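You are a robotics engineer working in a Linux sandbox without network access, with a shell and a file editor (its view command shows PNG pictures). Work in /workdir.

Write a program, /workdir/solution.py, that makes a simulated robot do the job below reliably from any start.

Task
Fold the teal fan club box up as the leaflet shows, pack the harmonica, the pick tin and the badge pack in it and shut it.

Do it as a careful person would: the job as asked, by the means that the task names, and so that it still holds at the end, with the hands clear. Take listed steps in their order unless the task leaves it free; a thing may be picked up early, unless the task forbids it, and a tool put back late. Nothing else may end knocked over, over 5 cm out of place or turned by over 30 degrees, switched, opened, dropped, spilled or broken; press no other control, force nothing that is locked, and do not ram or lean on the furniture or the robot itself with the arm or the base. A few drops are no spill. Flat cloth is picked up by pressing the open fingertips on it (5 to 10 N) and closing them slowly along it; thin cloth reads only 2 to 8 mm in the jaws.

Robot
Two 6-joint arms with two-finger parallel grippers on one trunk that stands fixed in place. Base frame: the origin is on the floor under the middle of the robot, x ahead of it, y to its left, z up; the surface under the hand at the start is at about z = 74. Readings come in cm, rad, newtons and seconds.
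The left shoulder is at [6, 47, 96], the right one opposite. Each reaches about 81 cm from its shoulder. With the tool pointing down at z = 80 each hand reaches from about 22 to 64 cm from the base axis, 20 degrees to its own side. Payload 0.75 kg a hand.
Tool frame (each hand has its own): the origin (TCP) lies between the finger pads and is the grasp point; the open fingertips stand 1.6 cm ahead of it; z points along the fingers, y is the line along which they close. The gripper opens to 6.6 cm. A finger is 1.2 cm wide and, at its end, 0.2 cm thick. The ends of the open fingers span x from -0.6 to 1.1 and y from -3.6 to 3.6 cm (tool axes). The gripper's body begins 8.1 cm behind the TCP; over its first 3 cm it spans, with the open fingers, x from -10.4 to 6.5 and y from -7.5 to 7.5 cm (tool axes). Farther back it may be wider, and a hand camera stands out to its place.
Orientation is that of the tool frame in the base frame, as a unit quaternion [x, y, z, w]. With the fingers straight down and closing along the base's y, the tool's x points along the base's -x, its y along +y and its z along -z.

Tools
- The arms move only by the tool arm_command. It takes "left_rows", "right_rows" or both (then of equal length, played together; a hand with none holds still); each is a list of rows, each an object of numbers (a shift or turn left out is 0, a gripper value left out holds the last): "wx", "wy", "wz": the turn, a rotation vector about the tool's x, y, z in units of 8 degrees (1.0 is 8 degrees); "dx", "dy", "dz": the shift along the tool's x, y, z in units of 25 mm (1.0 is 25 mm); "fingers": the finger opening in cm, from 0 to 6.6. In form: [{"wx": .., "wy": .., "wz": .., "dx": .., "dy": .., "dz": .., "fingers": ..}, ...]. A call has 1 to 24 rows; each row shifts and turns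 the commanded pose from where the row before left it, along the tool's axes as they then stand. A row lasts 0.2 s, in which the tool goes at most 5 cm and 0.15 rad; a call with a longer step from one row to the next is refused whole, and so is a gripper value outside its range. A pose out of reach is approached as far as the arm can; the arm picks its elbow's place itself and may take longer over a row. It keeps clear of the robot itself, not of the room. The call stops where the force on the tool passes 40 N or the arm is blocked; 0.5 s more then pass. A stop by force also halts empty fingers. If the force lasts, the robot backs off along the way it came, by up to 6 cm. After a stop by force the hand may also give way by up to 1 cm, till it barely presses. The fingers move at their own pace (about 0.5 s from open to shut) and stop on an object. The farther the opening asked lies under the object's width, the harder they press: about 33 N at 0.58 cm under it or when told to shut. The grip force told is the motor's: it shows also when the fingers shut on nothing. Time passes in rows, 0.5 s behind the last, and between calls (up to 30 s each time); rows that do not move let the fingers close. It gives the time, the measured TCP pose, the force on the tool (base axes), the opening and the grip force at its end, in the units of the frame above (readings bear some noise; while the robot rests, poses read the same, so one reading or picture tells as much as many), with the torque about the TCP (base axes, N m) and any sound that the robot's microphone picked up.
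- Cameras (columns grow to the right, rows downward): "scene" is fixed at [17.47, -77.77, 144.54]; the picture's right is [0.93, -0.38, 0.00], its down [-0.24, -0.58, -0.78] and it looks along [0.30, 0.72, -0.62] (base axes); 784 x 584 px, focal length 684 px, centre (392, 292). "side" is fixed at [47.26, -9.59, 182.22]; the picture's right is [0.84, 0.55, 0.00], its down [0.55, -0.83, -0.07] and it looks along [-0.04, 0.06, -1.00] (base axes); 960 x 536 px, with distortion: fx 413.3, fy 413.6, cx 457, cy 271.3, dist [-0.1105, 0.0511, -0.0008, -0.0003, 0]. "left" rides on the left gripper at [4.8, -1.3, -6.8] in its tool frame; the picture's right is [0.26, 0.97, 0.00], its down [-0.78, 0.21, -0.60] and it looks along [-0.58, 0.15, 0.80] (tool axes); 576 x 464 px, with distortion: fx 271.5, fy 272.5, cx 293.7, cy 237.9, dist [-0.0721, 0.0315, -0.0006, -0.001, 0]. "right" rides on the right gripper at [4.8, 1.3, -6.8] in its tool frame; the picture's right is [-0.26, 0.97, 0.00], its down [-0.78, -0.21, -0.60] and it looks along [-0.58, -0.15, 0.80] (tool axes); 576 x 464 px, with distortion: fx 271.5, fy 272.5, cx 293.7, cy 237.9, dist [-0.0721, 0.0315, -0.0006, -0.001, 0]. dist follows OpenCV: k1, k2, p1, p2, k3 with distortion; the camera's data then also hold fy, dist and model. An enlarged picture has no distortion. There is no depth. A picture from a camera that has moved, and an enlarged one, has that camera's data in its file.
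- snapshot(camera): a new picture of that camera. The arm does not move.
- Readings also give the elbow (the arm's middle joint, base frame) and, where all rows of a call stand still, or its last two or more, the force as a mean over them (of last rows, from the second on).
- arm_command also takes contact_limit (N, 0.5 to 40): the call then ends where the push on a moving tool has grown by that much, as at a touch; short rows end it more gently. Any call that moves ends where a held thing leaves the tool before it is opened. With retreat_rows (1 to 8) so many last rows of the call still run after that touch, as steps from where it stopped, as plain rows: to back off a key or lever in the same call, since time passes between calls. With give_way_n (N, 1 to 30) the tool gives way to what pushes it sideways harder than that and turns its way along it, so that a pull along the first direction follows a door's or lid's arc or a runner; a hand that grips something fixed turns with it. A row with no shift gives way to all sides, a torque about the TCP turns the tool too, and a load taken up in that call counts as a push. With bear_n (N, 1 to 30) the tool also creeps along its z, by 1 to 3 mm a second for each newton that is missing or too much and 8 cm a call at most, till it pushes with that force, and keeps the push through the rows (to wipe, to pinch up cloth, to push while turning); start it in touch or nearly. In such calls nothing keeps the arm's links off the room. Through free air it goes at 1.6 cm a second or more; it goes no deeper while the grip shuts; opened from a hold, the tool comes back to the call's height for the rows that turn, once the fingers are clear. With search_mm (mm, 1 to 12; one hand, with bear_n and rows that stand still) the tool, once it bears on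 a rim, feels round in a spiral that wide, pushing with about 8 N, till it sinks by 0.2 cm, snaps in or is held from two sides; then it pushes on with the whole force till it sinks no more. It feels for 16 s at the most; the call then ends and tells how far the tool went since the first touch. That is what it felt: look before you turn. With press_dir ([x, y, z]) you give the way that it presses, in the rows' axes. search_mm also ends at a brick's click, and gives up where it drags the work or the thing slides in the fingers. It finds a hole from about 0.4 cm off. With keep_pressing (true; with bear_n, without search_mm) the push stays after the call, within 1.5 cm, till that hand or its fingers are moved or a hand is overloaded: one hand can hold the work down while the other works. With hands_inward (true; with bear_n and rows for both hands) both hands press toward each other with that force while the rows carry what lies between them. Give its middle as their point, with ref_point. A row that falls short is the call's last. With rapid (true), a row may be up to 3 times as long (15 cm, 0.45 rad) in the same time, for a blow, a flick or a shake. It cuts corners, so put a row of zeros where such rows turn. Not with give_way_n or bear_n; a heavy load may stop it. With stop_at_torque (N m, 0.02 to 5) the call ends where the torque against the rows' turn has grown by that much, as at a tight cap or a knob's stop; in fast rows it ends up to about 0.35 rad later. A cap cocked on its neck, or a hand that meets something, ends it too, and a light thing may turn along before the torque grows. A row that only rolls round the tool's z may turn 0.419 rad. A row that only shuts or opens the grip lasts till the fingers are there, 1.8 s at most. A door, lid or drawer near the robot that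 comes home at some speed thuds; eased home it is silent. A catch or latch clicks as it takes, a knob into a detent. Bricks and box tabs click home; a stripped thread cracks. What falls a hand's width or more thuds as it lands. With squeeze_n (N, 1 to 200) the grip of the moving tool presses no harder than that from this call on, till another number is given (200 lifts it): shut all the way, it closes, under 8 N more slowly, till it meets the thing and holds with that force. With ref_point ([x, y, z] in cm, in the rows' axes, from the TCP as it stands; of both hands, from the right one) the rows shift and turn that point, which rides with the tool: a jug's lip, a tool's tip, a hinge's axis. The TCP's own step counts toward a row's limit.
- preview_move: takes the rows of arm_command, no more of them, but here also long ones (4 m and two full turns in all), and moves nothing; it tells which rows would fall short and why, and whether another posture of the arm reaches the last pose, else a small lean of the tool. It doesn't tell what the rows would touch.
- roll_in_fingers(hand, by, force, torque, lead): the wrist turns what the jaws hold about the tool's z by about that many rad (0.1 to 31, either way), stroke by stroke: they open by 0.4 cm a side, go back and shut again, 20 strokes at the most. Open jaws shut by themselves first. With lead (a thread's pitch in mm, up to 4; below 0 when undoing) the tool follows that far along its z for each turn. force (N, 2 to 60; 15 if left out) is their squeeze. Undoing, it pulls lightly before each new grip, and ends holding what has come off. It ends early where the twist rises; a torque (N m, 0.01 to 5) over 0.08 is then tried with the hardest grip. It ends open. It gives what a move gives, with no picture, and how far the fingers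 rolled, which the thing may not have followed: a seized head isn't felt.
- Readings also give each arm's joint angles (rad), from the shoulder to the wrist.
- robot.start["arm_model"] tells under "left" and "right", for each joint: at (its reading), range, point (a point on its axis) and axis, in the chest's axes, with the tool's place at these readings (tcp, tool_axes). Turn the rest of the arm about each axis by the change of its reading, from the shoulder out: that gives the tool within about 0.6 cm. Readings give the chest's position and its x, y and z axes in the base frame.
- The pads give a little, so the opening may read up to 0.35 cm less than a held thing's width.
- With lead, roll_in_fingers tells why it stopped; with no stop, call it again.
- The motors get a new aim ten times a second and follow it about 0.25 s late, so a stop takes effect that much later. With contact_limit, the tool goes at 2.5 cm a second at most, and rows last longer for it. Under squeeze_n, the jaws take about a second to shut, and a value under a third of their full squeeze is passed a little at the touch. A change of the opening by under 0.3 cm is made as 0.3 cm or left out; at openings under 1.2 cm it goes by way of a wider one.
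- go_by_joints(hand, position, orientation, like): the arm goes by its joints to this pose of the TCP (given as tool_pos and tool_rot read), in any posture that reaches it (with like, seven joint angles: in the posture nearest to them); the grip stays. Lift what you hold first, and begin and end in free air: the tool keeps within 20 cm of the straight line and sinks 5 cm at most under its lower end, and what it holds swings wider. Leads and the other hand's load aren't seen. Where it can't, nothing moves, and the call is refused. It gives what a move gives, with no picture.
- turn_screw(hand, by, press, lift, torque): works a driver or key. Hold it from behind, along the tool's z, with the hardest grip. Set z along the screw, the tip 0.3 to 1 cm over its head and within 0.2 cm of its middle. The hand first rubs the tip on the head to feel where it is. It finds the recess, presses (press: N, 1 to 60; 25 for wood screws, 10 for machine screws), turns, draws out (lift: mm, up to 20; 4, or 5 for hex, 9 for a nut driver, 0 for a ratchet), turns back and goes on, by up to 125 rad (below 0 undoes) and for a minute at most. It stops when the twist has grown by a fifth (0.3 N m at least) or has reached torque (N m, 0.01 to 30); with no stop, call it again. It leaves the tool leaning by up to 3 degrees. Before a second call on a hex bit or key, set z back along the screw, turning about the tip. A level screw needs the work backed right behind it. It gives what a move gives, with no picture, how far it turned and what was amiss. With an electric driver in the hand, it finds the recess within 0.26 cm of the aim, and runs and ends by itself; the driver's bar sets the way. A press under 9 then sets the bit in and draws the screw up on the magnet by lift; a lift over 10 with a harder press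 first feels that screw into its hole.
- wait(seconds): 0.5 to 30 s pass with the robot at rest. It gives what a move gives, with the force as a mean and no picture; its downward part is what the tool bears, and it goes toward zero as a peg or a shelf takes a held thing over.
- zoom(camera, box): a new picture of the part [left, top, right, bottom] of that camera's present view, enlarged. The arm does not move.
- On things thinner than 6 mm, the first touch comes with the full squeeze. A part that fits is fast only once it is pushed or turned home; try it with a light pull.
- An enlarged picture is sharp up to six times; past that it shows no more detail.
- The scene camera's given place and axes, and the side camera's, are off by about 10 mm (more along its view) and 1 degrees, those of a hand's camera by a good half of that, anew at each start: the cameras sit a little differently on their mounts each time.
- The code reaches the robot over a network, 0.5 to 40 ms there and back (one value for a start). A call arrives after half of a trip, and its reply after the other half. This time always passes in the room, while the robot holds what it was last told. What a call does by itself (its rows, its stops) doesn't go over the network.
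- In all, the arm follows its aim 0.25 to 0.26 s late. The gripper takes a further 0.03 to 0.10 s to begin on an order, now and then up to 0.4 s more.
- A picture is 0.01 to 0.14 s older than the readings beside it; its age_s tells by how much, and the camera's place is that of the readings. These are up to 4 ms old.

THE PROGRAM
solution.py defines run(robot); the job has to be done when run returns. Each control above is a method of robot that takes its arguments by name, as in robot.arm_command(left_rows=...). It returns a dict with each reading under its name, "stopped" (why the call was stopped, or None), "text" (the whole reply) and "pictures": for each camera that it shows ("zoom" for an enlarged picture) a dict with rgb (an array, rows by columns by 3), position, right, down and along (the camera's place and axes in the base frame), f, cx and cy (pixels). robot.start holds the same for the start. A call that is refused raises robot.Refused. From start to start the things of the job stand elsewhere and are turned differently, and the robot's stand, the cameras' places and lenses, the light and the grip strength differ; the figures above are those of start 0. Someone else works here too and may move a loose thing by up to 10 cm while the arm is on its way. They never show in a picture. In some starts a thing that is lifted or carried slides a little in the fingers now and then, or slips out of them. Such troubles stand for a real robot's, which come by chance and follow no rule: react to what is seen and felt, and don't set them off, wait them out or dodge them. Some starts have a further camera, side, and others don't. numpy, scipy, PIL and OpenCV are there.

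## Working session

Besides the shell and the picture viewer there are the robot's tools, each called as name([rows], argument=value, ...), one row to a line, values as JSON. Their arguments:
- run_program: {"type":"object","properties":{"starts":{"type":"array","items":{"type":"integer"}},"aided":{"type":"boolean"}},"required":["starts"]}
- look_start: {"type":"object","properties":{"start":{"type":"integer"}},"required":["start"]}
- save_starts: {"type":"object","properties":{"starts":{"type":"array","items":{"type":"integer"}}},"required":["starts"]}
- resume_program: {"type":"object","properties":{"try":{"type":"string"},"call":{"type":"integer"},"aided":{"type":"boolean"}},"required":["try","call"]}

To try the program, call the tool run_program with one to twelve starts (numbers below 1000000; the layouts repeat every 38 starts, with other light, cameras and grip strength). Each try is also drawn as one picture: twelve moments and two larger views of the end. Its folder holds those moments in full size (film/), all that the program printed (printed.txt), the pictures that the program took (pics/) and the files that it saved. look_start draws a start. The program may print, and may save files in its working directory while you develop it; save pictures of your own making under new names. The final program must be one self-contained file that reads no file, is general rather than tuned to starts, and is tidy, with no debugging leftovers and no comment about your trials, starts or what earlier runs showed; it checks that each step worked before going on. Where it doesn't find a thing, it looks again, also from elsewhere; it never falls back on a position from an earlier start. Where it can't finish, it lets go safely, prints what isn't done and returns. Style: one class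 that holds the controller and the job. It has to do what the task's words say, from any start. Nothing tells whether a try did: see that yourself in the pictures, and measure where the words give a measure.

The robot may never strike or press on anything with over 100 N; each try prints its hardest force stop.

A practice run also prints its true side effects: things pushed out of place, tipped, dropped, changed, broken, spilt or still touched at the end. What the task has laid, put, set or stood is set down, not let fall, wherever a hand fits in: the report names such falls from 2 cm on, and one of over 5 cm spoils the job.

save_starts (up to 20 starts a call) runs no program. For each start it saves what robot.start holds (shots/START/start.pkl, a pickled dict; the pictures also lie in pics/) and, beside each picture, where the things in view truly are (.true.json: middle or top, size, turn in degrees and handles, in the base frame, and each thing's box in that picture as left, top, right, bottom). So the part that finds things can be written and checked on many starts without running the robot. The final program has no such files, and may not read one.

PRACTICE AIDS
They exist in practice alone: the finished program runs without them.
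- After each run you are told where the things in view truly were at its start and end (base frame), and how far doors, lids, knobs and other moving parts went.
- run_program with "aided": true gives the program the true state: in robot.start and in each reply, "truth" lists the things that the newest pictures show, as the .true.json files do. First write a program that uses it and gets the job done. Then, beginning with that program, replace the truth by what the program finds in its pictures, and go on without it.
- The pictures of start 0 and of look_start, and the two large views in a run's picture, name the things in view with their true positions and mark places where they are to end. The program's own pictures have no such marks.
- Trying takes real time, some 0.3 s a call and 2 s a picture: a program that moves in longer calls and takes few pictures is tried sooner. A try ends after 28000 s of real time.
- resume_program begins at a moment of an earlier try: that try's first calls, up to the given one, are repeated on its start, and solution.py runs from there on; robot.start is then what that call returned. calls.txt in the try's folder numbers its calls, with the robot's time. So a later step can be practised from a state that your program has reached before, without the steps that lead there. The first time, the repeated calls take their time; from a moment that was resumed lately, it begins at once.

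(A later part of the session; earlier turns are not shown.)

```bash
cd /workdir && ls -la . src dev runs && cat src/a_geom.py
```

```text
.:
total 100
drwxr-xr-x  8 agent agent  4096 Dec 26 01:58 .
drwxr-xr-x 22 root  root   4096 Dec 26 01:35 ..
drwxr-xr-x  2 agent agent  4096 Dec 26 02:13 dev
drwxr-xr-x  2 agent agent  4096 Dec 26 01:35 pics
drwxr-xr-x 11 agent agent  4096 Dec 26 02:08 runs
drwxr-xr-x 22 agent agent  4096 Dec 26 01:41 shots
-rw-r--r--  1 agent agent 69577 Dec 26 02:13 solution.py
drwxr-xr-x  2 agent agent  4096 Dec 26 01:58 src
drwxr-xr-x  3 agent agent  4096 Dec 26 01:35 start0

dev:
total 80
drwxr-xr-x 2 agent agent 4096 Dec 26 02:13 .
drwxr-xr-x 8 agent agent 4096 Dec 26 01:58 ..
-rw-r--r-- 1 agent agent 1956 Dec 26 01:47 base0.py
-rw-r--r-- 1 agent agent  456 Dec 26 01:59 build.py
-rw-r--r-- 1 agent agent 1314 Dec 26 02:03 cal.py
-rw-r--r-- 1 agent agent 1026 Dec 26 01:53 cal1.py
-rw-r--r-- 1 agent agent 3000 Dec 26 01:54 cal2.py
-rw-r--r-- 1 agent agent 1230 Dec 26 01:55 cal3.py
-rw-r--r-- 1 agent agent 2048 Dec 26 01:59 e1.py
-rw-r--r-- 1 agent agent  997 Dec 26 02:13 e2.py
-rw-r--r-- 1 agent agent 2057 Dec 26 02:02 fing.py
-rw-r--r-- 1 agent agent 4312 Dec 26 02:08 harness.py
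-rw-r--r-- 1 agent agent  810 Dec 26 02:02 lib.py
-rw-r--r-- 1 agent agent 3228 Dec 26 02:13 mock.py
-rw-r--r-- 1 agent agent  582 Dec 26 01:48 mont.py
-rwxr-xr-x 1 agent agent  197 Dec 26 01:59 pr.sh
-rw-r--r-- 1 agent agent  881 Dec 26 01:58 t_find.py
-rw-r--r-- 1 agent agent 7314 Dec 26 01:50 vis.py

runs:
total 44
drwxr-xr-x 11 agent agent 4096 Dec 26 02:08 .
drwxr-xr-x  8 agent agent 4096 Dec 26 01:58 ..
drwxr-xr-x  4 agent agent 4096 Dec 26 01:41 002_start0
drwxr-xr-x  4 agent agent 4096 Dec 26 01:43 003_start3
drwxr-xr-x  4 agent agent 4096 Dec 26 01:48 004_start0
drwxr-xr-x  4 agent agent 4096 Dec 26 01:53 005_start2
drwxr-xr-x  4 agent agent 4096 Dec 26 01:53 005_start9
drwxr-xr-x  4 agent agent 4096 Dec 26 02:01 006_start0
drwxr-xr-x  4 agent agent 4096 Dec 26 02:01 006_start2
drwxr-xr-x  4 agent agent 4096 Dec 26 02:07 007_start2
drwxr-xr-x  4 agent agent 4096 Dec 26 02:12 008_start2

src:
total 44
drwxr-xr-x 2 agent agent  4096 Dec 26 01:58 .
drwxr-xr-x 8 agent agent  4096 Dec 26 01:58 ..
-rw-r--r-- 1 agent agent 12850 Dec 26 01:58 a_geom.py
-rw-r--r-- 1 agent agent 17341 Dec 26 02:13 b_core.py
"""Fold the teal mailer box as its leaflet shows, pack the three gifts and shut the lid.

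Lengths are in cm and fold angles in degrees.  The box frame has its origin in the middle
of the floor panel: u points to the far side, v to the front wall, w up.
"""
import cv2
import numpy as np
from scipy.ndimage import gaussian_filter1d
from scipy.spatial.transform import Rotation

TABLE = 74.0
HALF = 0.15  # half the card's thickness
HANDS = ("left", "right")
OPEN = 6.6
TIP = 1.6  # the fingertips' lead over the TCP
DOWN = np.diag([-1.0, 1.0, -1.0])
X, Y, Z = np.eye(3)


class Trouble(Exception):
    """A step could not be done."""


# ---------------------------------------------------------------- geometry

def unit(v):
    v = np.asarray(v, float)
    return v / np.linalg.norm(v)


def turn(vector):
    """Rotation matrix of a rotation vector in radians."""
    return cv2.Rodrigues(np.asarray(vector, float))[0]


def rot(axis, degrees):
    return turn(unit(axis) * np.radians(degrees))


def rotvec(matrix):
    return Rotation.from_matrix(matrix).as_rotvec()


def frame(rotation=np.eye(3), origin=(0, 0, 0)):
    pose = np.eye(4)
    pose[:3, :3], pose[:3, 3] = rotation, origin
    return pose


def about(point, rotation):
    return frame(rotation, point - rotation @ point)


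def inverse(pose):
    return frame(pose[:3, :3].T, -pose[:3, :3].T @ pose[:3, 3])


def carry(pose, points):
    return np.asarray(points, float) @ pose[:3, :3].T + pose[:3, 3]


def twist(six):
    return frame(turn(six[3:]), six[:3])


def polar(degrees):
    return np.array([np.cos(np.radians(degrees)), np.sin(np.radians(degrees))])


def wrap(degrees):
    return (degrees + 180) % 360 - 180


def within(polygon, points):
    a, b = polygon, np.roll(polygon, -1, 0)
    x, y = points[:, :1], points[:, 1:2]
    cut = (b[:, 0] - a[:, 0]) * (y - a[:, 1]) / (b[:, 1] - a[:, 1] + 1e-12) + a[:, 0]
    return (((a[:, 1] > y) != (b[:, 1] > y)) & (x < cut)).sum(1) % 2 == 1


def attitude(lean, spin):
    """Tool axes: fingers down, spun about the vertical, then leant so that they point along lean."""
    return turn(np.radians([lean[1], -lean[0], 0])) @ rot(Z, spin) @ DOWN


def lean_and_spin(rotation):
    along = rotation[:, 2]
    size = np.hypot(*along[:2])
    lean = along[:2] / max(size, 1e-9) * np.degrees(np.arctan2(size, -along[2]))
    upright = turn(np.radians([-lean[1], lean[0], 0])) @ rotation
    return lean, np.degrees(np.arctan2(-upright[0, 1], upright[1, 1]))


# ---------------------------------------------------------------- the blank

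def make_panels():
    """Name -> (parent, point on the crease, crease axis, anticlockwise outline when flat)."""
    def mirrored(half):
        return half + [(-u, v) for u, v in half[::-1]]

    panels = {
        "floor": (None, (0, 0), (1, 0), mirrored([(8.15, -8.66), (8.15, 8.66)])),
        "front": ("floor", (0, 8.66), (1, 0), mirrored([(8.15, 8.66), (8.15, 13.66)])),
        "top": ("front", (0, 13.66), (1, 0), mirrored([(7.82, 13.66), (7.82, 14.32)])),
        "inner": ("top", (0, 14.32), (1, 0), mirrored(
            [(7.82, 14.32), (7.57, 19.1), (6.15, 19.1), (5.95, 19.4), (2.95, 19.4), (2.75, 19.1)])),
        "back": ("floor", (0, -8.66), (-1, 0), mirrored([(8.15, -13.66), (8.15, -8.66)])),
        "lid": ("back", (0, -13.66), (-1, 0), mirrored([(7.82, -29.8), (7.82, -13.66)])),
        "flap": ("lid", (0, -29.8), (-1, 0), mirrored([(6.05, -33.95), (7.2, -29.8)])),
    }
    for name, sign in (("near", -1), ("far", 1)):
        parts = {
            "": ("floor", (8.15, 0), (0, -sign), [(8.15, -8.33), (13.15, -8.33), (13.15, 8.33), (8.15, 8.33)]),
            " front ear": (name, (0, 8.33), (1, 0),
                           [(8.45, 8.33), (12.98, 8.33), (12.98, 12.15), (12.0, 14.26), (8.45, 14.26)]),
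            " back ear": (name, (0, -8.33), (-1, 0),
                          [(8.45, -14.14), (11.98, -14.14), (12.98, -12.1), (12.98, -8.33), (8.45, -8.33)]),
            " wing": ("lid", (7.82, 0), (0, -sign), [(7.82, -29.1), (11.87, -27.6), (11.87, -18.8), (10.92, -16.95),
                                                     (9.83, -15.47), (8.85, -14.68), (7.82, -14.27)]),
        }
        for part, (parent, (u, v), axis, outline) in parts.items():
            panels[name + part] = (parent, (sign * u, v), axis, [(sign * a, b) for a, b in outline][::sign])
    return {name: (parent, np.array([*point, 0.0]), np.array([*axis, 0.0]), np.array(outline, float))
            for name, (parent, point, axis, outline) in panels.items()}


PANELS = make_panels()
NAMES = list(PANELS)
CREASES = NAMES[1:]
SLOTS = [np.array([(u + a * 1.8, 8.0 + b * 0.21) for a, b in ((-1, -1), (-1, 1), (1, 1), (1, -1))])
         for u in (-4.45, 4.45)]


def carried_by(crease, panel):
    return panel is not None and (panel == crease or carried_by(crease, PANELS[panel][0]))


CARRIES = np.array([[carried_by(crease, panel) for panel in NAMES] for crease in CREASES])


def panel_frames(box, angles):
    frames = {"floor": box}
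    for name, angle in zip(CREASES, angles):
        parent, point, axis, _ = PANELS[name]
        frames[name] = frames[parent] @ about(point, rot(axis, angle))
    return np.array([frames[name] for name in NAMES])


def make_edges(step=0.5):
    """Points along all cut edges: panel number, place on the flat blank, direction."""
    outlines = [(k, PANELS[name][3]) for k, name in enumerate(NAMES)] + [(0, slot) for slot in SLOTS]
    panel, place, way = [], [], []
    for k, outline in outlines:
        for a, b in zip(outline, np.roll(outline, -1, 0)):
            count = int(np.linalg.norm(b - a) / step)
            for share in (np.arange(count) + 0.5) / max(count, 1):
                point, along = a + share * (b - a), unit(b - a)
                beyond = (point + 0.05 * np.array([along[1], -along[0]]))[None]
                crease = any(within(other, beyond)[0] for _, other in outlines[:len(NAMES)])
                in_slot = any(within(slot, beyond)[0] for slot in SLOTS)
                panel.append((k, crease and not in_slot))
                place.append([*point, 0])
                way.append([*along, 0])
    return np.array(panel)[:, 0], np.array(panel)[:, 1] == 1, np.array(place), np.array(way)


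EDGE_PANEL, EDGE_IS_CREASE, EDGE_PLACE, EDGE_WAY = make_edges()


def first_hit(frames, eye, rays):
    """How far along each ray the first panel lies, and its number (-1 for none)."""
    depth, which = np.full(len(rays), np.inf), np.full(len(rays), -1)
    for k, pose in enumerate(frames):
        start, way = carry(inverse(pose), eye), rays @ pose[:3, :3]
        for face in (-HALF, HALF):
            reach = (face - start[2]) / np.where(abs(way[:, 2]) < 1e-9, 1e-9, way[:, 2])
            spot = (start + reach[:, None] * way)[:, :2]
            hit = (reach > 0) & (reach < depth) & within(PANELS[NAMES[k]][3], spot)
            if k == 0:
                hit &= ~within(SLOTS[0], spot) & ~within(SLOTS[1], spot)
            depth[hit], which[hit] = reach[hit], k
    return depth, which


# ---------------------------------------------------------------- pictures

def read_picture(data):
    axes = np.column_stack([data["right"], data["down"], data["along"]])
    return {"rgb": data["rgb"],
            "smooth": cv2.GaussianBlur(data["rgb"].astype("f4"), (0, 0), 0.8),
            "pose": frame(Rotation.from_matrix(axes).as_matrix(), data["position"]),
            "lens": np.array([[data["f"], 0, data["cx"] - 0.5], [0, data.get("fy", data["f"]), data["cy"] - 0.5],
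                              [0, 0, 1.0]]),
            "dist": np.array(data.get("dist", np.zeros(5)), float)}


def project(picture, pose, points):
    """Pixels of base-frame points for a camera at pose; far outside the picture for points behind it."""
    local = carry(inverse(pose), points)
    depth = np.maximum(local[..., 2], 1e-3)
    x, y = np.clip(local[..., 0] / depth, -3, 3), np.clip(local[..., 1] / depth, -3, 3)
    k1, k2, p1, p2, k3 = picture["dist"]
    r = x * x + y * y
    gain = 1 + r * (k1 + r * (k2 + r * k3))
    bent = np.stack([x * gain + 2 * p1 * x * y + p2 * (r + 2 * x * x),
                     y * gain + p1 * (r + 2 * y * y) + 2 * p2 * x * y], -1)
    return np.where(local[..., 2:] > 1, bent * np.diag(picture["lens"])[:2] + picture["lens"][:2, 2], -1e4)


def rays_of(picture, pose, pixels):
    flat = cv2.undistortPoints(np.asarray(pixels, float).reshape(-1, 1, 2), picture["lens"], picture["dist"])
    return np.column_stack([flat.reshape(-1, 2), np.ones(len(flat))]) @ pose[:3, :3].T


def in_view(picture, pixels, margin=3):
    height, width = picture["rgb"].shape[:2]
    return ((pixels > margin) & (pixels < (width - 1 - margin, height - 1 - margin))).all(-1)


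def colours_at(picture, pixels):
    return cv2.remap(picture["smooth"], pixels[..., 0].astype("f4"), pixels[..., 1].astype("f4"), cv2.INTER_LINEAR)


def tealness(colours):
    return (colours[..., 1] - colours[..., 0]) / (colours[..., 1] + colours[..., 0] + 12)


def visible_edges(picture, pose, frames):
    """The card's edges that the camera sees: number, point in its panel, pixel, outward normal, panel behind."""
    own = frames[EDGE_PANEL]

    def placed(local):
        return np.einsum("nij,nj->ni", own[:, :3, :3], local) + own[:, :3, 3]

    def pixels_of(local):
        return project(picture, pose, placed(local))

    middle = pixels_of(EDGE_PLACE)
    normal = (pixels_of(EDGE_PLACE + 0.05 * EDGE_WAY) - middle)[:, ::-1] * (1, -1)
    normal /= np.linalg.norm(normal, axis=1)[:, None] + 1e-9
    normal *= np.sign(((pixels_of(EDGE_PLACE + 0.05 * np.cross(EDGE_WAY, Z)) - middle) * normal).sum(1))[:, None]
    outer_face = np.sign(((pixels_of(EDGE_PLACE + 0.05 * Z) - middle) * normal).sum(1))
    local = EDGE_PLACE + HALF * outer_face[:, None] * Z
    pixels = pixels_of(local)
    index = np.flatnonzero(in_view(picture, pixels) & normal.any(1))
    if len(index) == 0:
        return index, local[index], pixels[index], normal[index], index
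    depth, behind = first_hit(frames, pose[:3, 3], rays_of(picture, pose, pixels[index] + normal[index]))
    free = depth > carry(inverse(pose), placed(local)[index])[:, 2] + 0.8
    index = index[free]
    return index, local[index], pixels[index], normal[index], behind[free]


def best_peak(strength, allowed, steps, reach):
    """For each row, the offset of the strongest allowed peak (nearer ones are favoured) and its height."""
    peak = (strength >= np.roll(strength, 1, 1)) & (strength > np.roll(strength, -1, 1))
    score = np.where(peak & allowed & (abs(steps) <= reach), strength * np.exp(-0.5 * (steps / reach) ** 2), 0)
    rows, k = np.arange(len(score)), np.clip(score.argmax(1), 1, len(steps) - 2)
    a, b, c = strength[rows, k - 1], strength[rows, k], strength[rows, k + 1]
    return steps[k] + 0.25 * (a - c) / np.minimum(a - 2 * b + c, -1e-6), score.max(1)


def match_outline(picture, pixels, normals, reach):
    """Search along each normal for the step from card to background: found, offset."""
    steps = np.arange(-reach - 6, reach + 6.01, 0.5)
    colours = colours_at(picture, pixels[:, None] + steps[None, :, None] * normals[:, None])
    red, teal = colours[..., 0], tealness(colours)
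    card_inside = np.maximum.reduce([np.roll(teal, k, 1) for k in (4, 7, 11)]) > 0.1
    table_outside = (np.roll(teal, -3, 1) < 0.03) & (np.roll(red, -3, 1) > 1.25 * np.roll(red, 3, 1) + 4)
    offset, score = best_peak(np.gradient(gaussian_filter1d(red, 1.0, axis=1), axis=1),
                              card_inside & table_outside, steps, reach)
    return score > 1, offset


MAP_ORIGIN, MAP_CELL, MAP_SHAPE = np.array([0.0, -80.0]), 0.5, (200, 280)
MAP_XY = MAP_ORIGIN + MAP_CELL * np.dstack(np.meshgrid(*map(np.arange, MAP_SHAPE), indexing="ij"))


def from_above(picture, pose, height, places=MAP_XY):
    """The picture's colours on a level grid; black where it shows nothing."""
    points = np.dstack([places, np.full(places.shape[:2], height)])
    return colours_at(picture, project(picture, pose, points))


def find_flat_blank(evidence):
    """Best (x, y, yaw) of the flat blank in a map of teal (+) and not teal (-), and its score."""
    best, half = (-np.inf, None), 76
    for yaw in range(-180, 180, 3):
        mask = np.zeros((2 * half + 1,) * 2, "u1")
        for *_, outline in PANELS.values():
            cells = outline @ rot(Z, yaw)[:2, :2].T / MAP_CELL + half
            cv2.fillPoly(mask, [np.round(cells[:, ::-1]).astype("i4")], 1)
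        template = 2.0 * mask - cv2.dilate(mask, np.ones((13, 13), "u1"))
        score = cv2.filter2D(evidence, -1, template / mask.sum(), borderType=cv2.BORDER_CONSTANT)
        cell = np.unravel_index(score.argmax(), score.shape)
        if score[cell] > best[0]:
            best = (score[cell], np.array([*MAP_XY[cell], yaw]))
    return best[1], best[0]
```

```bash
cd /workdir && cat src/b_core.py
```

```text
# Layout of the estimate: box (x, y, yaw), fold angles, joint and camera-mount errors of each
# arm, errors of the fixed cameras, and the jitter of the newest picture.
BOX, FOLDS = slice(0, 3), slice(3, 17)
ERRORS = {"left": slice(17, 29), "right": slice(29, 41), "scene": slice(41, 47), "side": slice(47, 53)}
JITTER = slice(53, 59)
ARM_SPREAD = [0.015, 0.015, 0.015, 0.05, 0.05, 0.05] + [0.45] * 3 + [0.01] * 3
FIXED_SPREAD = [1.2, 1.2, 2.0, 0.018, 0.018, 0.018]
JITTER_SPREAD = np.array([0.04] * 3 + [0.002] * 3)
JOINTS = [0, 1, 3, 4, 5, 6]
# Silhouette of a finger in the tool frame (y from its inner tip), as straight pieces.
FINGER_LINES = np.array([[(1.32, 1.34, -0.9), (0.8, 0.2, 1.67)], [(0.55, 0.01, 1.67), (-0.17, 0.0, 1.67)],
                         [(-0.17, 0.0, 1.67), (-1.11, 0.26, -0.9)]])


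class BoxPacker:
    def __init__(self, robot):
        self.robot = robot
        self.reading = robot.start
        self.arms = {}
        for hand in HANDS:
            model = robot.start["arm_model"][hand]
            self.arms[hand] = {
                "rest": np.array(model["at"])[JOINTS],
                "range": np.array(model["range"])[JOINTS],
                "points": np.array(model["point"])[JOINTS] + robot.start["chest position"],
                "axes": np.array([unit(model["axis"][k]) for k in JOINTS]),
                "tool": frame(Rotation.from_matrix(np.transpose(model["tool_axes"])).as_matrix(),
                              np.add(model["tcp"], robot.start["chest position"]))}
        self.mount = {hand: inverse(self.read_pose(hand)) @ read_picture(robot.start["pictures"][hand])["pose"]
                      for hand in HANDS}
        self.command = {hand: self.read_pose(hand) for hand in HANDS}
        self.aim = {hand: self.read_joints(hand) for hand in HANDS}
        self.lead = {hand: np.zeros(6) for hand in HANDS}
        self.fixed_cameras = [name for name in ("scene", "side") if name in robot.start["pictures"]]
        self.state = np.zeros(59)
        self.cover = np.diag(np.square([3, 3, 4] + [0.3] * 14 + ARM_SPREAD * 2 + FIXED_SPREAD * 2 + [1] * 6))

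    # ------------------------------------------------------------ kinematics

    def read_pose(self, hand):
        return frame(Rotation.from_quat(self.reading[hand + "_tool_rot"]).as_matrix(),
                     self.reading[hand + "_tool_pos"])

    def read_joints(self, hand):
        return np.array(self.reading[hand + "_joint angles"])[JOINTS]

    def forward(self, hand, joints):
        """Tool pose and Jacobian at these joint angles."""
        arm, chain, points, axes = self.arms[hand], np.eye(4), [], []
        for point, axis, angle in zip(arm["points"], arm["axes"], joints - arm["rest"]):
            points.append(carry(chain, point))
            axes.append(chain[:3, :3] @ axis)
            chain = chain @ about(point, turn(axis * angle))
        tool = chain @ arm["tool"]
        return tool, np.hstack([np.cross(axes, tool[:3, 3] - points), axes]).T

    def solve(self, hand, pose, seed):
        """Joint angles near seed that reach pose, or None."""
        joints = seed.copy()
        for _ in range(30):
            tool, jacobian = self.forward(hand, joints)
            miss = np.r_[pose[:3, 3] - tool[:3, 3], rotvec(pose[:3, :3] @ tool[:3, :3].T)]
            if abs(miss[:3]).max() < 0.002 and abs(miss[3:]).max() < 1e-4:
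                return joints
            step = np.linalg.lstsq(jacobian, miss, rcond=None)[0]
            joints += step * min(1, 0.4 / abs(step).max())
            joints[2] = max(joints[2], 0.2)
        return None

    def joint_errors(self, hand):
        return self.state[ERRORS[hand]][:6]

    def tool(self, hand):
        """Where the tool truly is."""
        joints = self.read_joints(hand)
        return (self.forward(hand, joints + self.joint_errors(hand))[0] @ inverse(self.forward(hand, joints)[0])
                @ self.read_pose(hand))

    def posture(self, hand, pose):
        """True joint angles for pose with the elbow up and the wrist unflipped, or None if out of range."""
        arm = self.arms[hand]
        wrist = carry(pose, [0, 0, -20]) - arm["points"][1]
        home = arm["points"][4] - arm["points"][1]
        swing = np.radians(wrap(np.degrees(np.arctan2(wrist[1], wrist[0]) - np.arctan2(home[1], home[0]))))
        seed = np.array([arm["rest"][0] + swing * arm["axes"][0, 2], 0.6, 1.2, 0, 1.3, 0])
        start = self.forward(hand, seed)[0]
        seed[5] += np.radians(wrap(lean_and_spin(pose[:3, :3])[1] - lean_and_spin(start[:3, :3])[1])) \
            * np.sign(arm["axes"][5, 2])
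        joints = self.solve(hand, pose, seed)
        if joints is None:
            return None
        joints[5] = np.radians(wrap(np.degrees(joints[5])))
        return joints if self.in_range(hand, joints, 0.12) and joints[2] > 0.4 else None

    def in_range(self, hand, joints, margin):
        low, high = self.arms[hand]["range"].T
        return ((joints - self.joint_errors(hand) > low + margin) & (joints - self.joint_errors(hand) < high - margin)).all()

    # ------------------------------------------------------------ motion

    def play(self, rows, **options):
        """Send rows ({hand: list}) in calls of at most 24."""
        count = max(map(len, rows.values()))
        for first in range(0, count, 24):
            part = {hand + "_rows": (some + [{"dx": 0}] * (count - len(some)))[first:first + 24]
                    for hand, some in rows.items()}
            self.reading = self.robot.arm_command(**part, **options)
            if self.reading["stopped"] or "out of reach" in self.reading["text"]:
                for hand in rows:
                    self.command[hand], self.aim[hand] = self.read_pose(hand), self.read_joints(hand)
                    self.lead[hand] = np.zeros(6)
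                return False
        return True

    def rows_to(self, hand, joints):
        """Rows that take the commanded pose to these read joint angles."""
        goal, rows = self.forward(hand, joints)[0], []
        whole = inverse(self.command[hand]) @ goal
        count = int(max(np.linalg.norm(whole[:3, 3]) / 4.9, np.linalg.norm(rotvec(whole[:3, :3])) / 0.148)) + 1
        for left in range(count, 0, -1):
            rest = inverse(self.command[hand]) @ goal
            shift, spin = rest[:3, 3] / left, rotvec(rest[:3, :3]) / left
            rows.append(dict(zip(("dx", "dy", "dz", "wx", "wy", "wz"), map(float, np.r_[shift / 2.5, np.degrees(spin) / 8]))))
            self.command[hand] = self.command[hand] @ twist(np.r_[shift, spin])
        return rows

    def trace(self, hand, poses, pace):
        """True joint angles, one set a row, along straight lines through poses."""
        joints = self.aim[hand] + self.joint_errors(hand)
        last, track = self.forward(hand, joints)[0], []
        for pose in poses:
            (lean_a, spin_a), (lean_b, spin_b) = lean_and_spin(last[:3, :3]), lean_and_spin(pose[:3, :3])
            spin = wrap(spin_b - spin_a)
            limit = self.arms[hand]["range"][5, 1]
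            end = self.posture(hand, pose)
            if end is not None and abs(end[5] - joints[5] - np.radians(spin) * np.sign(self.arms[hand]["axes"][5, 2])) > limit:
                spin -= 360 * np.sign(spin)
            swing = np.radians(np.hypot(np.linalg.norm(lean_b - lean_a), spin))
            count = int(max(np.linalg.norm(pose[:3, 3] - last[:3, 3]) / pace, swing / min(0.13, 0.08 * pace))) + 1
            for share in np.arange(1, count + 1) / count:
                step = frame(attitude(lean_a + share * (lean_b - lean_a), spin_a + share * spin),
                             last[:3, 3] + share * (pose[:3, 3] - last[:3, 3]))
                joints = self.solve(hand, step, joints)
                if joints is None or not self.in_range(hand, joints, 0.03):
                    raise Trouble(f"the {hand} hand cannot reach {np.round(step[:3, 3], 1)} {joints}")
                track.append(joints)
            last = pose
        return track

    def softness(self, hand, joints):
        """By how much each joint rests off its command through gravity, and trails it through friction."""
        wrist = carry(self.forward(hand, joints)[0], [0, 0, -14]) - self.arms[hand]["points"][1]
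        load = np.hypot(*wrist[:2]) / 50
        return (np.radians([0, -1.0 * load, -0.35, 0, -0.08, 0]),
                np.radians([0.16, 0.6 * load, 0.33, 0.12, 0.18, 0.15]))

    def rows_for(self, hand, poses, pace=3.0, fingers=None):
        """Rows through true poses; each joint is led by as much as its friction makes it trail."""
        rows = []
        for joints in self.trace(hand, poses, pace):
            joints = joints - self.joint_errors(hand)
            sag, drag = self.softness(hand, joints)
            self.lead[hand] = np.clip(self.lead[hand] + 3 * (joints - self.aim[hand]), sag - drag, sag + drag)
            self.aim[hand] = joints
            rows += self.rows_to(hand, joints + self.lead[hand])
        if fingers is not None:
            rows[0]["fingers"] = float(fingers)
        return rows

    def move(self, hand, poses, pace=3.0, fingers=None, rest=0, **options):
        return self.play({hand: self.rows_for(hand, poses, pace, fingers) + [{"dx": 0}] * rest}, **options)

    def grip(self, hand, opening, rows=3, **options):
        self.play({hand: [{"fingers": float(opening)}] * rows}, **options)

    # ------------------------------------------------------------ the estimate

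    def box(self, state=None):
        x, y, yaw = (self.state if state is None else state)[BOX]
        return frame(rot(Z, yaw), (x, y, TABLE + HALF))

    def fold(self, name):
        return self.state[3 + CREASES.index(name)]

    def frames(self, state=None):
        state = self.state if state is None else state
        return panel_frames(self.box(state), state[FOLDS])

    def forget(self, index, spread, value=None):
        """Widen one entry of the estimate, after something may have moved it."""
        self.cover[index, index] += spread ** 2
        if value is not None:
            self.state[index] = value

    def expect(self, name, angle, spread):
        self.forget(3 + CREASES.index(name), spread, angle)

    def loosen_box(self, shift, yaw):
        for index, spread in enumerate((shift, shift, yaw)):
            self.forget(index, spread)

    def camera(self, picture, state=None):
        """Where the camera of this picture truly was."""
        state = self.state if state is None else state
        name, pose = picture["camera"], picture["pose"]
        errors = state[ERRORS[name]]
        if name in HANDS:
            joints = picture["joints"]
            pose = self.forward(name, joints + errors[:6])[0] @ inverse(self.forward(name, joints)[0]) @ pose
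        return pose @ twist(errors[-6:])

    def label(self, name, data):
        picture = dict(read_picture(data), camera=name)
        if name in HANDS:
            picture["joints"] = self.read_joints(name)
        return picture

    def snap(self, name):
        return self.label(name, self.robot.snapshot(camera=name)["pictures"][name])

    def slopes(self, picture, state, points, normals, panels):
        """Derivatives, by the state, of where points on the panels fall along the pixel normals."""
        pose = self.camera(picture, state) @ twist(state[JITTER])
        here = project(picture, pose, points)
        pull = np.column_stack([((project(picture, pose, points + 1e-3 * axis) - here) * normals).sum(1) / 1e-3
                                for axis in np.eye(3)])
        moment = np.cross(points, pull)
        slopes, frames = np.zeros((len(points), len(state))), self.frames(state)
        slopes[:, :2] = pull[:, :2]
        slopes[:, 2] = np.radians(np.cross(points - frames[0, :3, 3], pull)[:, 2])
        for k, name in enumerate(CREASES):
            point, axis = carry(frames[k + 1], PANELS[name][1]), frames[k + 1, :3, :3] @ PANELS[name][2]
            slopes[:, 3 + k] = np.radians(np.cross(points - point, pull) @ axis) * CARRIES[k, panels]
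        for k in np.r_[ERRORS[picture["camera"]], JITTER]:
            nudged = state.copy()
            nudged[k] += 1e-5
            change = (self.camera(picture, nudged) @ twist(nudged[JITTER]) @ inverse(pose) - np.eye(4)) / 1e-5
            slopes[:, k] = -pull @ change[:3, 3] - moment @ change[(2, 0, 1), (1, 2, 0)]
        return slopes

    def track(self, picture):
        """Fit the estimate to the card's edges in a picture.  Gives the number of edge points that fit."""
        prior, cover = self.state.copy(), self.cover.copy()
        prior[JITTER], cover[JITTER], cover[:, JITTER] = 0, 0, 0
        cover[JITTER, JITTER] = np.diag(JITTER_SPREAD ** 2)
        trust, state, width = np.linalg.inv(cover), prior.copy(), None
        for shrink in (1, 0.7, 0.45, 0.3, 0.18, 0.1, 0, 0):
            frames = self.frames(state)
            index, local, pixels, normals, behind = visible_edges(
                picture, self.camera(picture, state) @ twist(state[JITTER]), frames)
            index, local, pixels, normals = (a[behind < 0] for a in (index, local, pixels, normals))
            if len(index) < 12:
                return 0
            panels = EDGE_PANEL[index]

            def placed(guess):
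                own = self.frames(guess)[panels]
                return np.einsum("nij,nj->ni", own[:, :3, :3], local) + own[:, :3, 3]

            slopes = self.slopes(picture, state, placed(state), normals, panels)
            width = np.sqrt(np.einsum("ni,ij,nj->n", slopes, cover, slopes))
            reach = max(3.0, shrink * min(50, 2 * np.percentile(width, 80)))
            found, offset = match_outline(picture, pixels, normals, reach)
            found &= abs(offset - slopes @ (prior - state)) < 3.5 * width + 2
            if found.sum() < 12:
                return 0
            goal = pixels + offset[:, None] * normals
            for scale in np.maximum(0.7, reach / np.array([3, 5, 8])):
                pose = self.camera(picture, state) @ twist(state[JITTER])
                miss = ((project(picture, pose, placed(state)) - goal) * normals).sum(1)
                weight = found / (1 + (miss / scale) ** 2) / (2 * scale) ** 2
                total = trust + slopes.T @ (slopes * weight[:, None])
                state = state - np.linalg.solve(total, slopes.T @ (weight * miss) + trust @ (state - prior))
        self.state, self.cover = state, np.linalg.inv(total)
        return int((found & (abs(miss) < 1.5)).sum())

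    def sight_fingers(self, picture):
        """Correct the hand camera's mount from where the open fingers show in its picture."""
        hand = picture["camera"]
        shares = np.linspace(0.15, 0.85, 6)[:, None, None]
        way = np.tile(FINGER_LINES[:, 1] - FINGER_LINES[:, 0], (6, 1))
        points = (FINGER_LINES[:, 0] + shares * way[:3]).reshape(-1, 3) + [0, self.reading[hand + "_grip_width"] / 2, 0]
        points, way = np.vstack([points, points * (1, -1, 1)]), np.vstack([way, way * (1, -1, 1)])
        columns = np.r_[ERRORS[hand]][6:]
        prior, trust = self.state.copy(), np.linalg.inv(self.cover)

        def pixels_of(places, errors):
            return project(picture, self.mount[hand] @ twist(errors), places)

        state = prior.copy()
        for reach in (12, 8, 5, 3, 3):
            pixels = pixels_of(points, state[columns])
            normals = (pixels_of(points + 0.01 * way, state[columns]) - pixels)[:, ::-1] * (-1, 1)
            normals *= (np.sign(points[:, 1]) / np.linalg.norm(normals, axis=1))[:, None]
            steps = np.arange(-reach - 6, reach + 6.01, 0.5)
            green = colours_at(picture, pixels[:, None] + steps[None, :, None] * normals[:, None])[..., 1]
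            offset, score = best_peak(np.gradient(gaussian_filter1d(green, 1.0, axis=1), axis=1),
                                      np.roll(green, -4, 1) > 1.5 * np.roll(green, 4, 1), steps, reach)
            if (score > 1).mean() < 0.7:
                return False
            slopes = np.zeros((len(points), len(state)))
            slopes[:, columns] = np.column_stack([((pixels_of(points, state[columns] + 1e-5 * nudge) - pixels)
                                                   * normals).sum(1) / 1e-5 for nudge in np.eye(6)])
            weight = (score > 1) / (1 + (2 * offset / reach) ** 2) / 2.5 ** 2
            total = trust + slopes.T @ (slopes * weight[:, None])
            state = state + np.linalg.solve(total, slopes.T @ (weight * offset) - trust @ (state - prior))
        self.state, self.cover = state, np.linalg.inv(total)
        return True

    def place(self, point, lean=(0, 0), spin=0, part=(0.25, 0, TIP)):
        """The TCP pose that brings a part of the tool to a point; point, lean and spin are in the box frame."""
        return self.box() @ frame(attitude(lean, spin), point) @ frame(origin=np.negative(part))

    def locate_blank(self, pictures):
        evidence = np.zeros(MAP_SHAPE)
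        for picture in pictures:
            colours = from_above(picture, self.camera(picture), TABLE)
            teal = tealness(colours)
            evidence += (teal > 0.12) * 1.0 - ((teal < -0.04) & (colours[..., 0] > 60))
        place, score = find_flat_blank(np.clip(evidence, -1, 1))
        self.state[BOX] = place
        return score
```

```bash
cd /workdir && for f in dev/build.py dev/harness.py dev/cal.py dev/e2.py dev/mock.py dev/lib.py dev/pr.sh; do echo "=== $f"; cat $f; done
```

```text
=== dev/build.py
import sys,glob,base64,zlib
# build.py exp.py [checkpoint.pkl]  |  build.py final
src=''.join(open(f).read() for f in sorted(glob.glob('/workdir/src/*.py')))
if sys.argv[1]!='final':
    saved=base64.b64encode(zlib.compress(open(sys.argv[2],'rb').read())).decode() if len(sys.argv)>2 else None
    src+=open('/workdir/dev/harness.py').read()+f'SAVED={saved!r}\n'+open(sys.argv[1]).read()
compile(src,'s','exec');open('/workdir/solution.py','w').write(src)
=== dev/harness.py

import pickle, base64, zlib, traceback, time
np.set_printoptions(precision=2, suppress=True, linewidth=220)
SHORT = {'right side':'near','left side':'far','right front ear':'near front ear','left front ear':'far front ear','right back ear':'near back ear','left back ear':'far back ear','front wall':'front','wall top':'top','inner wall':'inner','back wall':'back','lid':'lid','lid flap':'flap','right lid wing':'near wing','left lid wing':'far wing'}
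class Proxy:
    def __init__(s, robot, n0=0):
        s.r, s.start, s.Refused, s.n, s.truth, s.fresh = robot, robot.start, robot.Refused, n0, {}, {}
        s.take(robot.start)
    def take(s, r):
        if 'truth' in r:
            s.fresh = {}
            for o in r['truth']:
                n = o['name'].replace('teal fan club box', '').strip() or 'box'
                s.truth[SHORT.get(n, n)] = s.fresh[SHORT.get(n, n)] = o
    def __getattr__(s, name):
        def f(**k):
            s.n += 1
            r = getattr(s.r, name)(**k); s.take(r)
            if r.get('stopped'): print('   STOPPED call', s.n, r['stopped'])
            for l in r['text'].split('\n'):
                if any(w in l.lower() for w in ('sound', 'click', 'thud', 'hear', 'short', 'crack')): print('   NOTE call', s.n, l[:200])
            return r
        return f
class Dev(BoxPacker):
    def __init__(s, robot, saved=None):
        s.log, s.moves = [], []
        if saved:
            s.__dict__.update(pickle.loads(zlib.decompress(base64.b64decode(saved)))); s.robot = Proxy(robot, s.n0)
        else:
            BoxPacker.__init__(s, Proxy(robot))
    def checkpoint(s, name):
        s.n0 = s.robot.n
        d = {k: v for k, v in s.__dict__.items() if k not in ('robot', 'log', 'moves')}
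        d['reading'] = {k: v for k, v in s.reading.items() if k not in ('pictures', 'truth')}
        pickle.dump(d, open(f'ck_{name}.pkl', 'wb')); print('== checkpoint', name, 'call', s.n0, 't', s.reading['time'])
    def play(s, rows, **o):
        ok = BoxPacker.play(s, rows, **o)
        for h in rows: s.moves.append((s.robot.n, h, s.aim[h].copy(), s.lead[h].copy(), s.read_joints(h), s.read_pose(h), s.command[h].copy(), s.reading[h+'_ft_force']+s.reading[h+'_ft_torque']))
        return ok
    def snap(s, name):
        p = BoxPacker.snap(s, name); p['call'] = s.robot.n
        s.log.append(dict({k: v for k, v in p.items() if k != 'smooth'}, state=s.state.copy(), cover=s.cover.copy(), truth=dict(s.robot.fresh), reading={k: v for k, v in s.reading.items() if k not in ('pictures', 'truth', 'text')}))
        return p
    def track(s, p, *a, **k):
        n = BoxPacker.track(s, p, *a, **k)
        if s.log and s.log[-1].get('call') == p.get('call'): s.log[-1].update(after=s.state.copy(), n=n)
        return n
    def tr(s, tag=''):
        t = s.robot.fresh; b = t.get('box')
        print('  ', tag, 'call', s.robot.n, 'true', b and (b['centre'], wrap(b['yaw']+180), b['tilt']), {k: round(t[k]['now']) for k in CREASES if k in t and abs(t[k]['now']) >= .5}, 'est', s.state[BOX])
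    def cheat(s):
        for k in CREASES:
            if k in s.robot.fresh: s.state[3+CREASES.index(k)] = s.robot.fresh[k]['now']
    def say(s, hand, tag='', point=(0, 0, TIP)):
        T = s.tool(hand); A = s.forward(hand, s.aim[hand]+s.joint_errors(hand))[0]; I = inverse(s.box())
        print('  ', tag, hand, 'aim', carry(I@A, point), 'is', carry(I@T, point), 'F', np.array(s.reading[hand+'_ft_force'])@s.box()[:3,:3], 'w', s.reading[hand+'_grip_width'], s.reading[hand+'_grasp_force'])
    def peek(s, tag, hand='right', part=(0.25, 0, TIP), cam='scene'):
        s.snap(cam); t = s.robot.fresh; b = t.get('box'); T = s.tool(hand); A = s.forward(hand, s.aim[hand]+s.joint_errors(hand))[0]; I = inverse(s.box())
        print(' ', tag, s.robot.n, b and (*b['centre'], wrap(b['yaw']+180), b['tilt']), {k: round(t[k]['now']) for k in CREASES if k in t and abs(t[k]['now']) >= 1.5}, 'aim', carry(I@A, part), 'is', carry(I@T, part), 'F', (np.array(s.reading[hand+'_ft_force'])@s.box()[:3,:3]).round(0))
    def dump(s):
        pickle.dump(dict(log=s.log, moves=s.moves, arms=s.arms, mount=s.mount), open('log.pkl', 'wb'))
def run(robot):
    j = Dev(robot, SAVED)
    try: experiment(j)
    except Exception: print(traceback.format_exc())
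    j.dump(); print('\n' * 3000)
=== dev/cal.py
def calib(j):
    pics=[j.label(n,j.robot.start['pictures'][n]) for n in j.fixed_cameras+['right','left']]
    j.locate_blank(pics);print([j.track(p) for p in pics])
    for h in HANDS:
        T=j.read_pose(h);j.reading=j.robot.go_by_joints(hand=h,position=T[:3,3].tolist(),orientation=Rotation.from_matrix(T[:3,:3]).as_quat().tolist())
    c=j.state[:2]
    j.move('left',[frame(attitude((0,0),-20),(30,28,100))])
    for dx,dy,z,lean,spin in[(-6,-6,88,(0,0),0),(-6,4,86,(15,15),-60),(-4,-12,84,(25,-10),40),(-8,-2,84,(-10,20),110),(-4,-14,88,(0,0),170),(-8,6,83,(0,30),60)]:
        j.move('right',[frame(attitude(lean,spin),(np.clip(c[0]+dx,30,42),c[1]+dy,z))],rest=2);j.track(j.snap('right'))
    print(j.sight_fingers(j.snap('right')))
    j.move('right',[frame(attitude((0,0),20),(30,-35,100))])
    for dx,dy,z,lean,spin in[(-8,16,88,(5,-10),-50),(-4,14,85,(25,-20),20),(-8,12,84,(0,-35),-100),(-8,14,86,(15,-15),-170),(-8,10,83,(30,-25),-50)]:
        j.move('left',[frame(attitude(lean,spin),(np.clip(c[0]+dx,30,42),c[1]+dy,z))],rest=2);j.track(j.snap('left'))
    print(j.sight_fingers(j.snap('left')))
    j.move('left',[frame(attitude((0,0),-20),(30,28,100))])
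    for h in HANDS:print(h,np.degrees(j.state[ERRORS[h]][:6]),j.state[ERRORS[h]][6:9],np.sqrt(np.diag(j.cover))[ERRORS[h]][6:9])
    j.tr()
=== dev/e2.py
def experiment(j):
    j.loosen_box(1,2);print(j.track(j.snap('scene')),j.track(j.snap('right')),j.state[BOX])
    for sg,l0 in((-1,12),(1,8)):
        f=(0.25,-sg*3.3,TIP);P=lambda u,w,l=l0:j.place((sg*u,-5.5,w),(-sg*l,0),90,f)
        j.move('right',[P(14.2,12),P(14.2,2)]);j.say('right','',f)
        j.move('right',[P(14.2,-.35)],pace=.7);j.say('right','',f)
        for u in(13.2,12.8):
            j.move('right',[P(u,-.35)],pace=.3);j.peek(f'u{u}',part=f)
        j.snap('right')
        arc=lambda a,r:P(8.15+r*polar(a)[0],r*polar(a)[1])
        j.move('right',[arc(a,4.65) for a in(5,10,15)],pace=.4);j.peek('15',part=f)
        for top in((30,60,90,120,140) if sg<0 else (45,90)):
            j.move('right',[arc(a,4.2 if top>45 else 4.6) for a in range(max(15,top-70),top+1,10)],pace=.8);j.peek(f'push{top}',part=f)
            j.move('right',[arc(a,4.2) for a in range(top,max(top-71,4),-10)]+[arc(max(top-70,5),4.2)],pace=.8);j.peek(f'back',part=f)
        j.move('right',[P(14,12)])
=== dev/mock.py
# kinematic dry run of solution.py: mock.py START [true box x y yaw]
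import sys,pickle,os,io,contextlib,json
import numpy as np
G={};exec(open('/workdir/solution.py').read(),G);globals().update({k:v for k,v in G.items() if not k.startswith('__')})
os.makedirs('/tmp/mock',exist_ok=True);os.chdir('/tmp/mock')
def hull(w):
    b=[(x,y,z) for x in(-3,3) for y in(-7.5,0,7.5) for z in(-8.1,-11)]+[(x,y,z) for x in(-10.4,-6) for y in(-2.2,2.2) for z in(-8.1,-13)]+[(6.5,y,z) for y in(-2,2) for z in(-6,-8)]
    return np.array(b+[(x,s*(w/2+3),-4) for x in(-2.9,2.9) for s in(-1,1)]+[(x,y,z) for x in(-2.5,2.5) for y in(-2.5,2.5) for z in(-15,-20)],float)
class Mock:
    Refused=RuntimeError
    def __init__(s,d):
        s.start=d;s.J=BoxPacker(s);s.q={h:s.J.read_joints(h) for h in HANDS};s.c={h:s.J.read_pose(h) for h in HANDS};s.w={h:6.6 for h in HANDS};s.t=0;s.n=0
        if SAVED:
            v=pickle.loads(zlib.decompress(base64.b64decode(SAVED)));s.c=dict(v['command']);s.q=dict(v['aim']);s.w={h:v['reading'][h+'_grip_width'] for h in HANDS};s.n=v['n0']
    def reply(s):
        s.n+=1;r=dict(s.start,time=s.t,text='',stopped=None);r.pop('truth',0)
        for h in HANDS:
            q=s.q[h]-s.J.softness(h,s.q[h])[0];T=s.J.forward(h,q)[0]
            r.update({h+'_tool_pos':T[:3,3],h+'_tool_rot':Rotation.from_matrix(T[:3,:3]).as_quat(),h+'_joint angles':np.insert(q,2,0),h+'_grip_width':s.w[h]})
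        return r
    def arm_command(s,left_rows=None,right_rows=None,**k):
        R=dict(left=left_rows,right=right_rows);n=max(len(r or[]) for r in R.values());assert n<=24;worst=[99,99,99]
        for i in range(n):
            for h in HANDS:
                if R[h]:
                    r=R[h][i];x=np.r_[[r.get(a,0)*2.5 for a in('dx','dy','dz')],[np.radians(r.get(a,0)*8) for a in('wx','wy','wz')]]
                    assert np.linalg.norm(x[:3])<=5 and np.linalg.norm(x[3:])<=.15
                    s.c[h]=s.c[h]@twist(x);q=s.J.solve(h,s.c[h],s.q[h]);s.w[h]=r.get('fingers',s.w[h])
                    if q is None:print('MOCK unreachable',s.n+1,h)
                    else:s.q[h]=q
            P={h:carry(s.c[h],hull(s.w[h])) for h in HANDS};A=np.vstack(list(P.values()))
            worst=np.minimum(worst,[np.linalg.norm(P['left'][:,None]-P['right'],axis=2).min(),np.hypot(np.maximum(A[:,0]-18.5,0),np.maximum(A[:,2]-83,0)).min(),A[:,2].min()-74])
        if (worst<[3.5,1.2,1.5]).any():print('MOCK call',s.n+1,'hands/stand/table',worst)
        s.t+=.5+.2*n;return s.reply()
    def go_by_joints(s,hand,position,orientation,like=None):
        s.c[hand]=frame(Rotation.from_quat(orientation).as_matrix(),position);s.q[hand]=s.J.solve(hand,s.c[hand],s.q[hand]);return s.reply()
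    def snapshot(s,camera):
        s.n+=1;p=s.start['pictures'][camera];return dict(text='',stopped=None,pictures={camera:dict(p,rgb=p['rgb']*0)})
    def wait(s,seconds):return s.reply()
m=Mock(pickle.load(open(f'/workdir/shots/{sys.argv[1]}/start.pkl','rb')));buf=io.StringIO()
G['MOCK']=True
with contextlib.redirect_stdout(buf):run(m)
o=buf.getvalue();i=o.find('Traceback')
print('\n'.join(l for l in o.split('\n') if l.startswith('MOCK') or 'checkpoint' in l));print(o[i:].strip()[-900:] if i>=0 else 'ok',m.n,round(m.t))
=== dev/lib.py
import pickle,json,types,time,sys,glob
exec(''.join(open(f).read() for f in sorted(glob.glob('/workdir/src/*.py'))))
np.set_printoptions(precision=2,suppress=True,linewidth=220)
def load(run):
    if '_' not in run: run=sorted(glob.glob(f'/workdir/runs/{run}_*'))[0].split('/')[-1]
    d=pickle.load(open(f'/workdir/runs/{run}/log.pkl','rb'));J=BoxPacker.__new__(BoxPacker);J.arms=d['arms'];J.mount=d['mount']
    for p in d['log']:p['smooth']=cv2.GaussianBlur(p['rgb'].astype('f4'),(0,0),.8)
    return J,d
def draw(J,pic,state,col=(0,0,255),im=None):
    if im is None: im=(255*(pic['rgb'][...,::-1]/255.)**.7).astype('u1').copy()
    F=J.frames(state);i,l,px,n,b=visible_edges(pic,J.camera(pic,state),F)
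    for p in px:cv2.circle(im,tuple((p*16).round().astype(int)),14,col,-1,cv2.LINE_AA,4)
    return im
=== dev/pr.sh
#!/bin/bash
# print the newest run's output
n=$(ls /workdir/runs | tail -1 | cut -c1-3)
for d in /workdir/runs/${n}_*; do echo "#### $d"; grep -v '^$' $d/printed.txt | tail -n ${1:-80}; done; date
```

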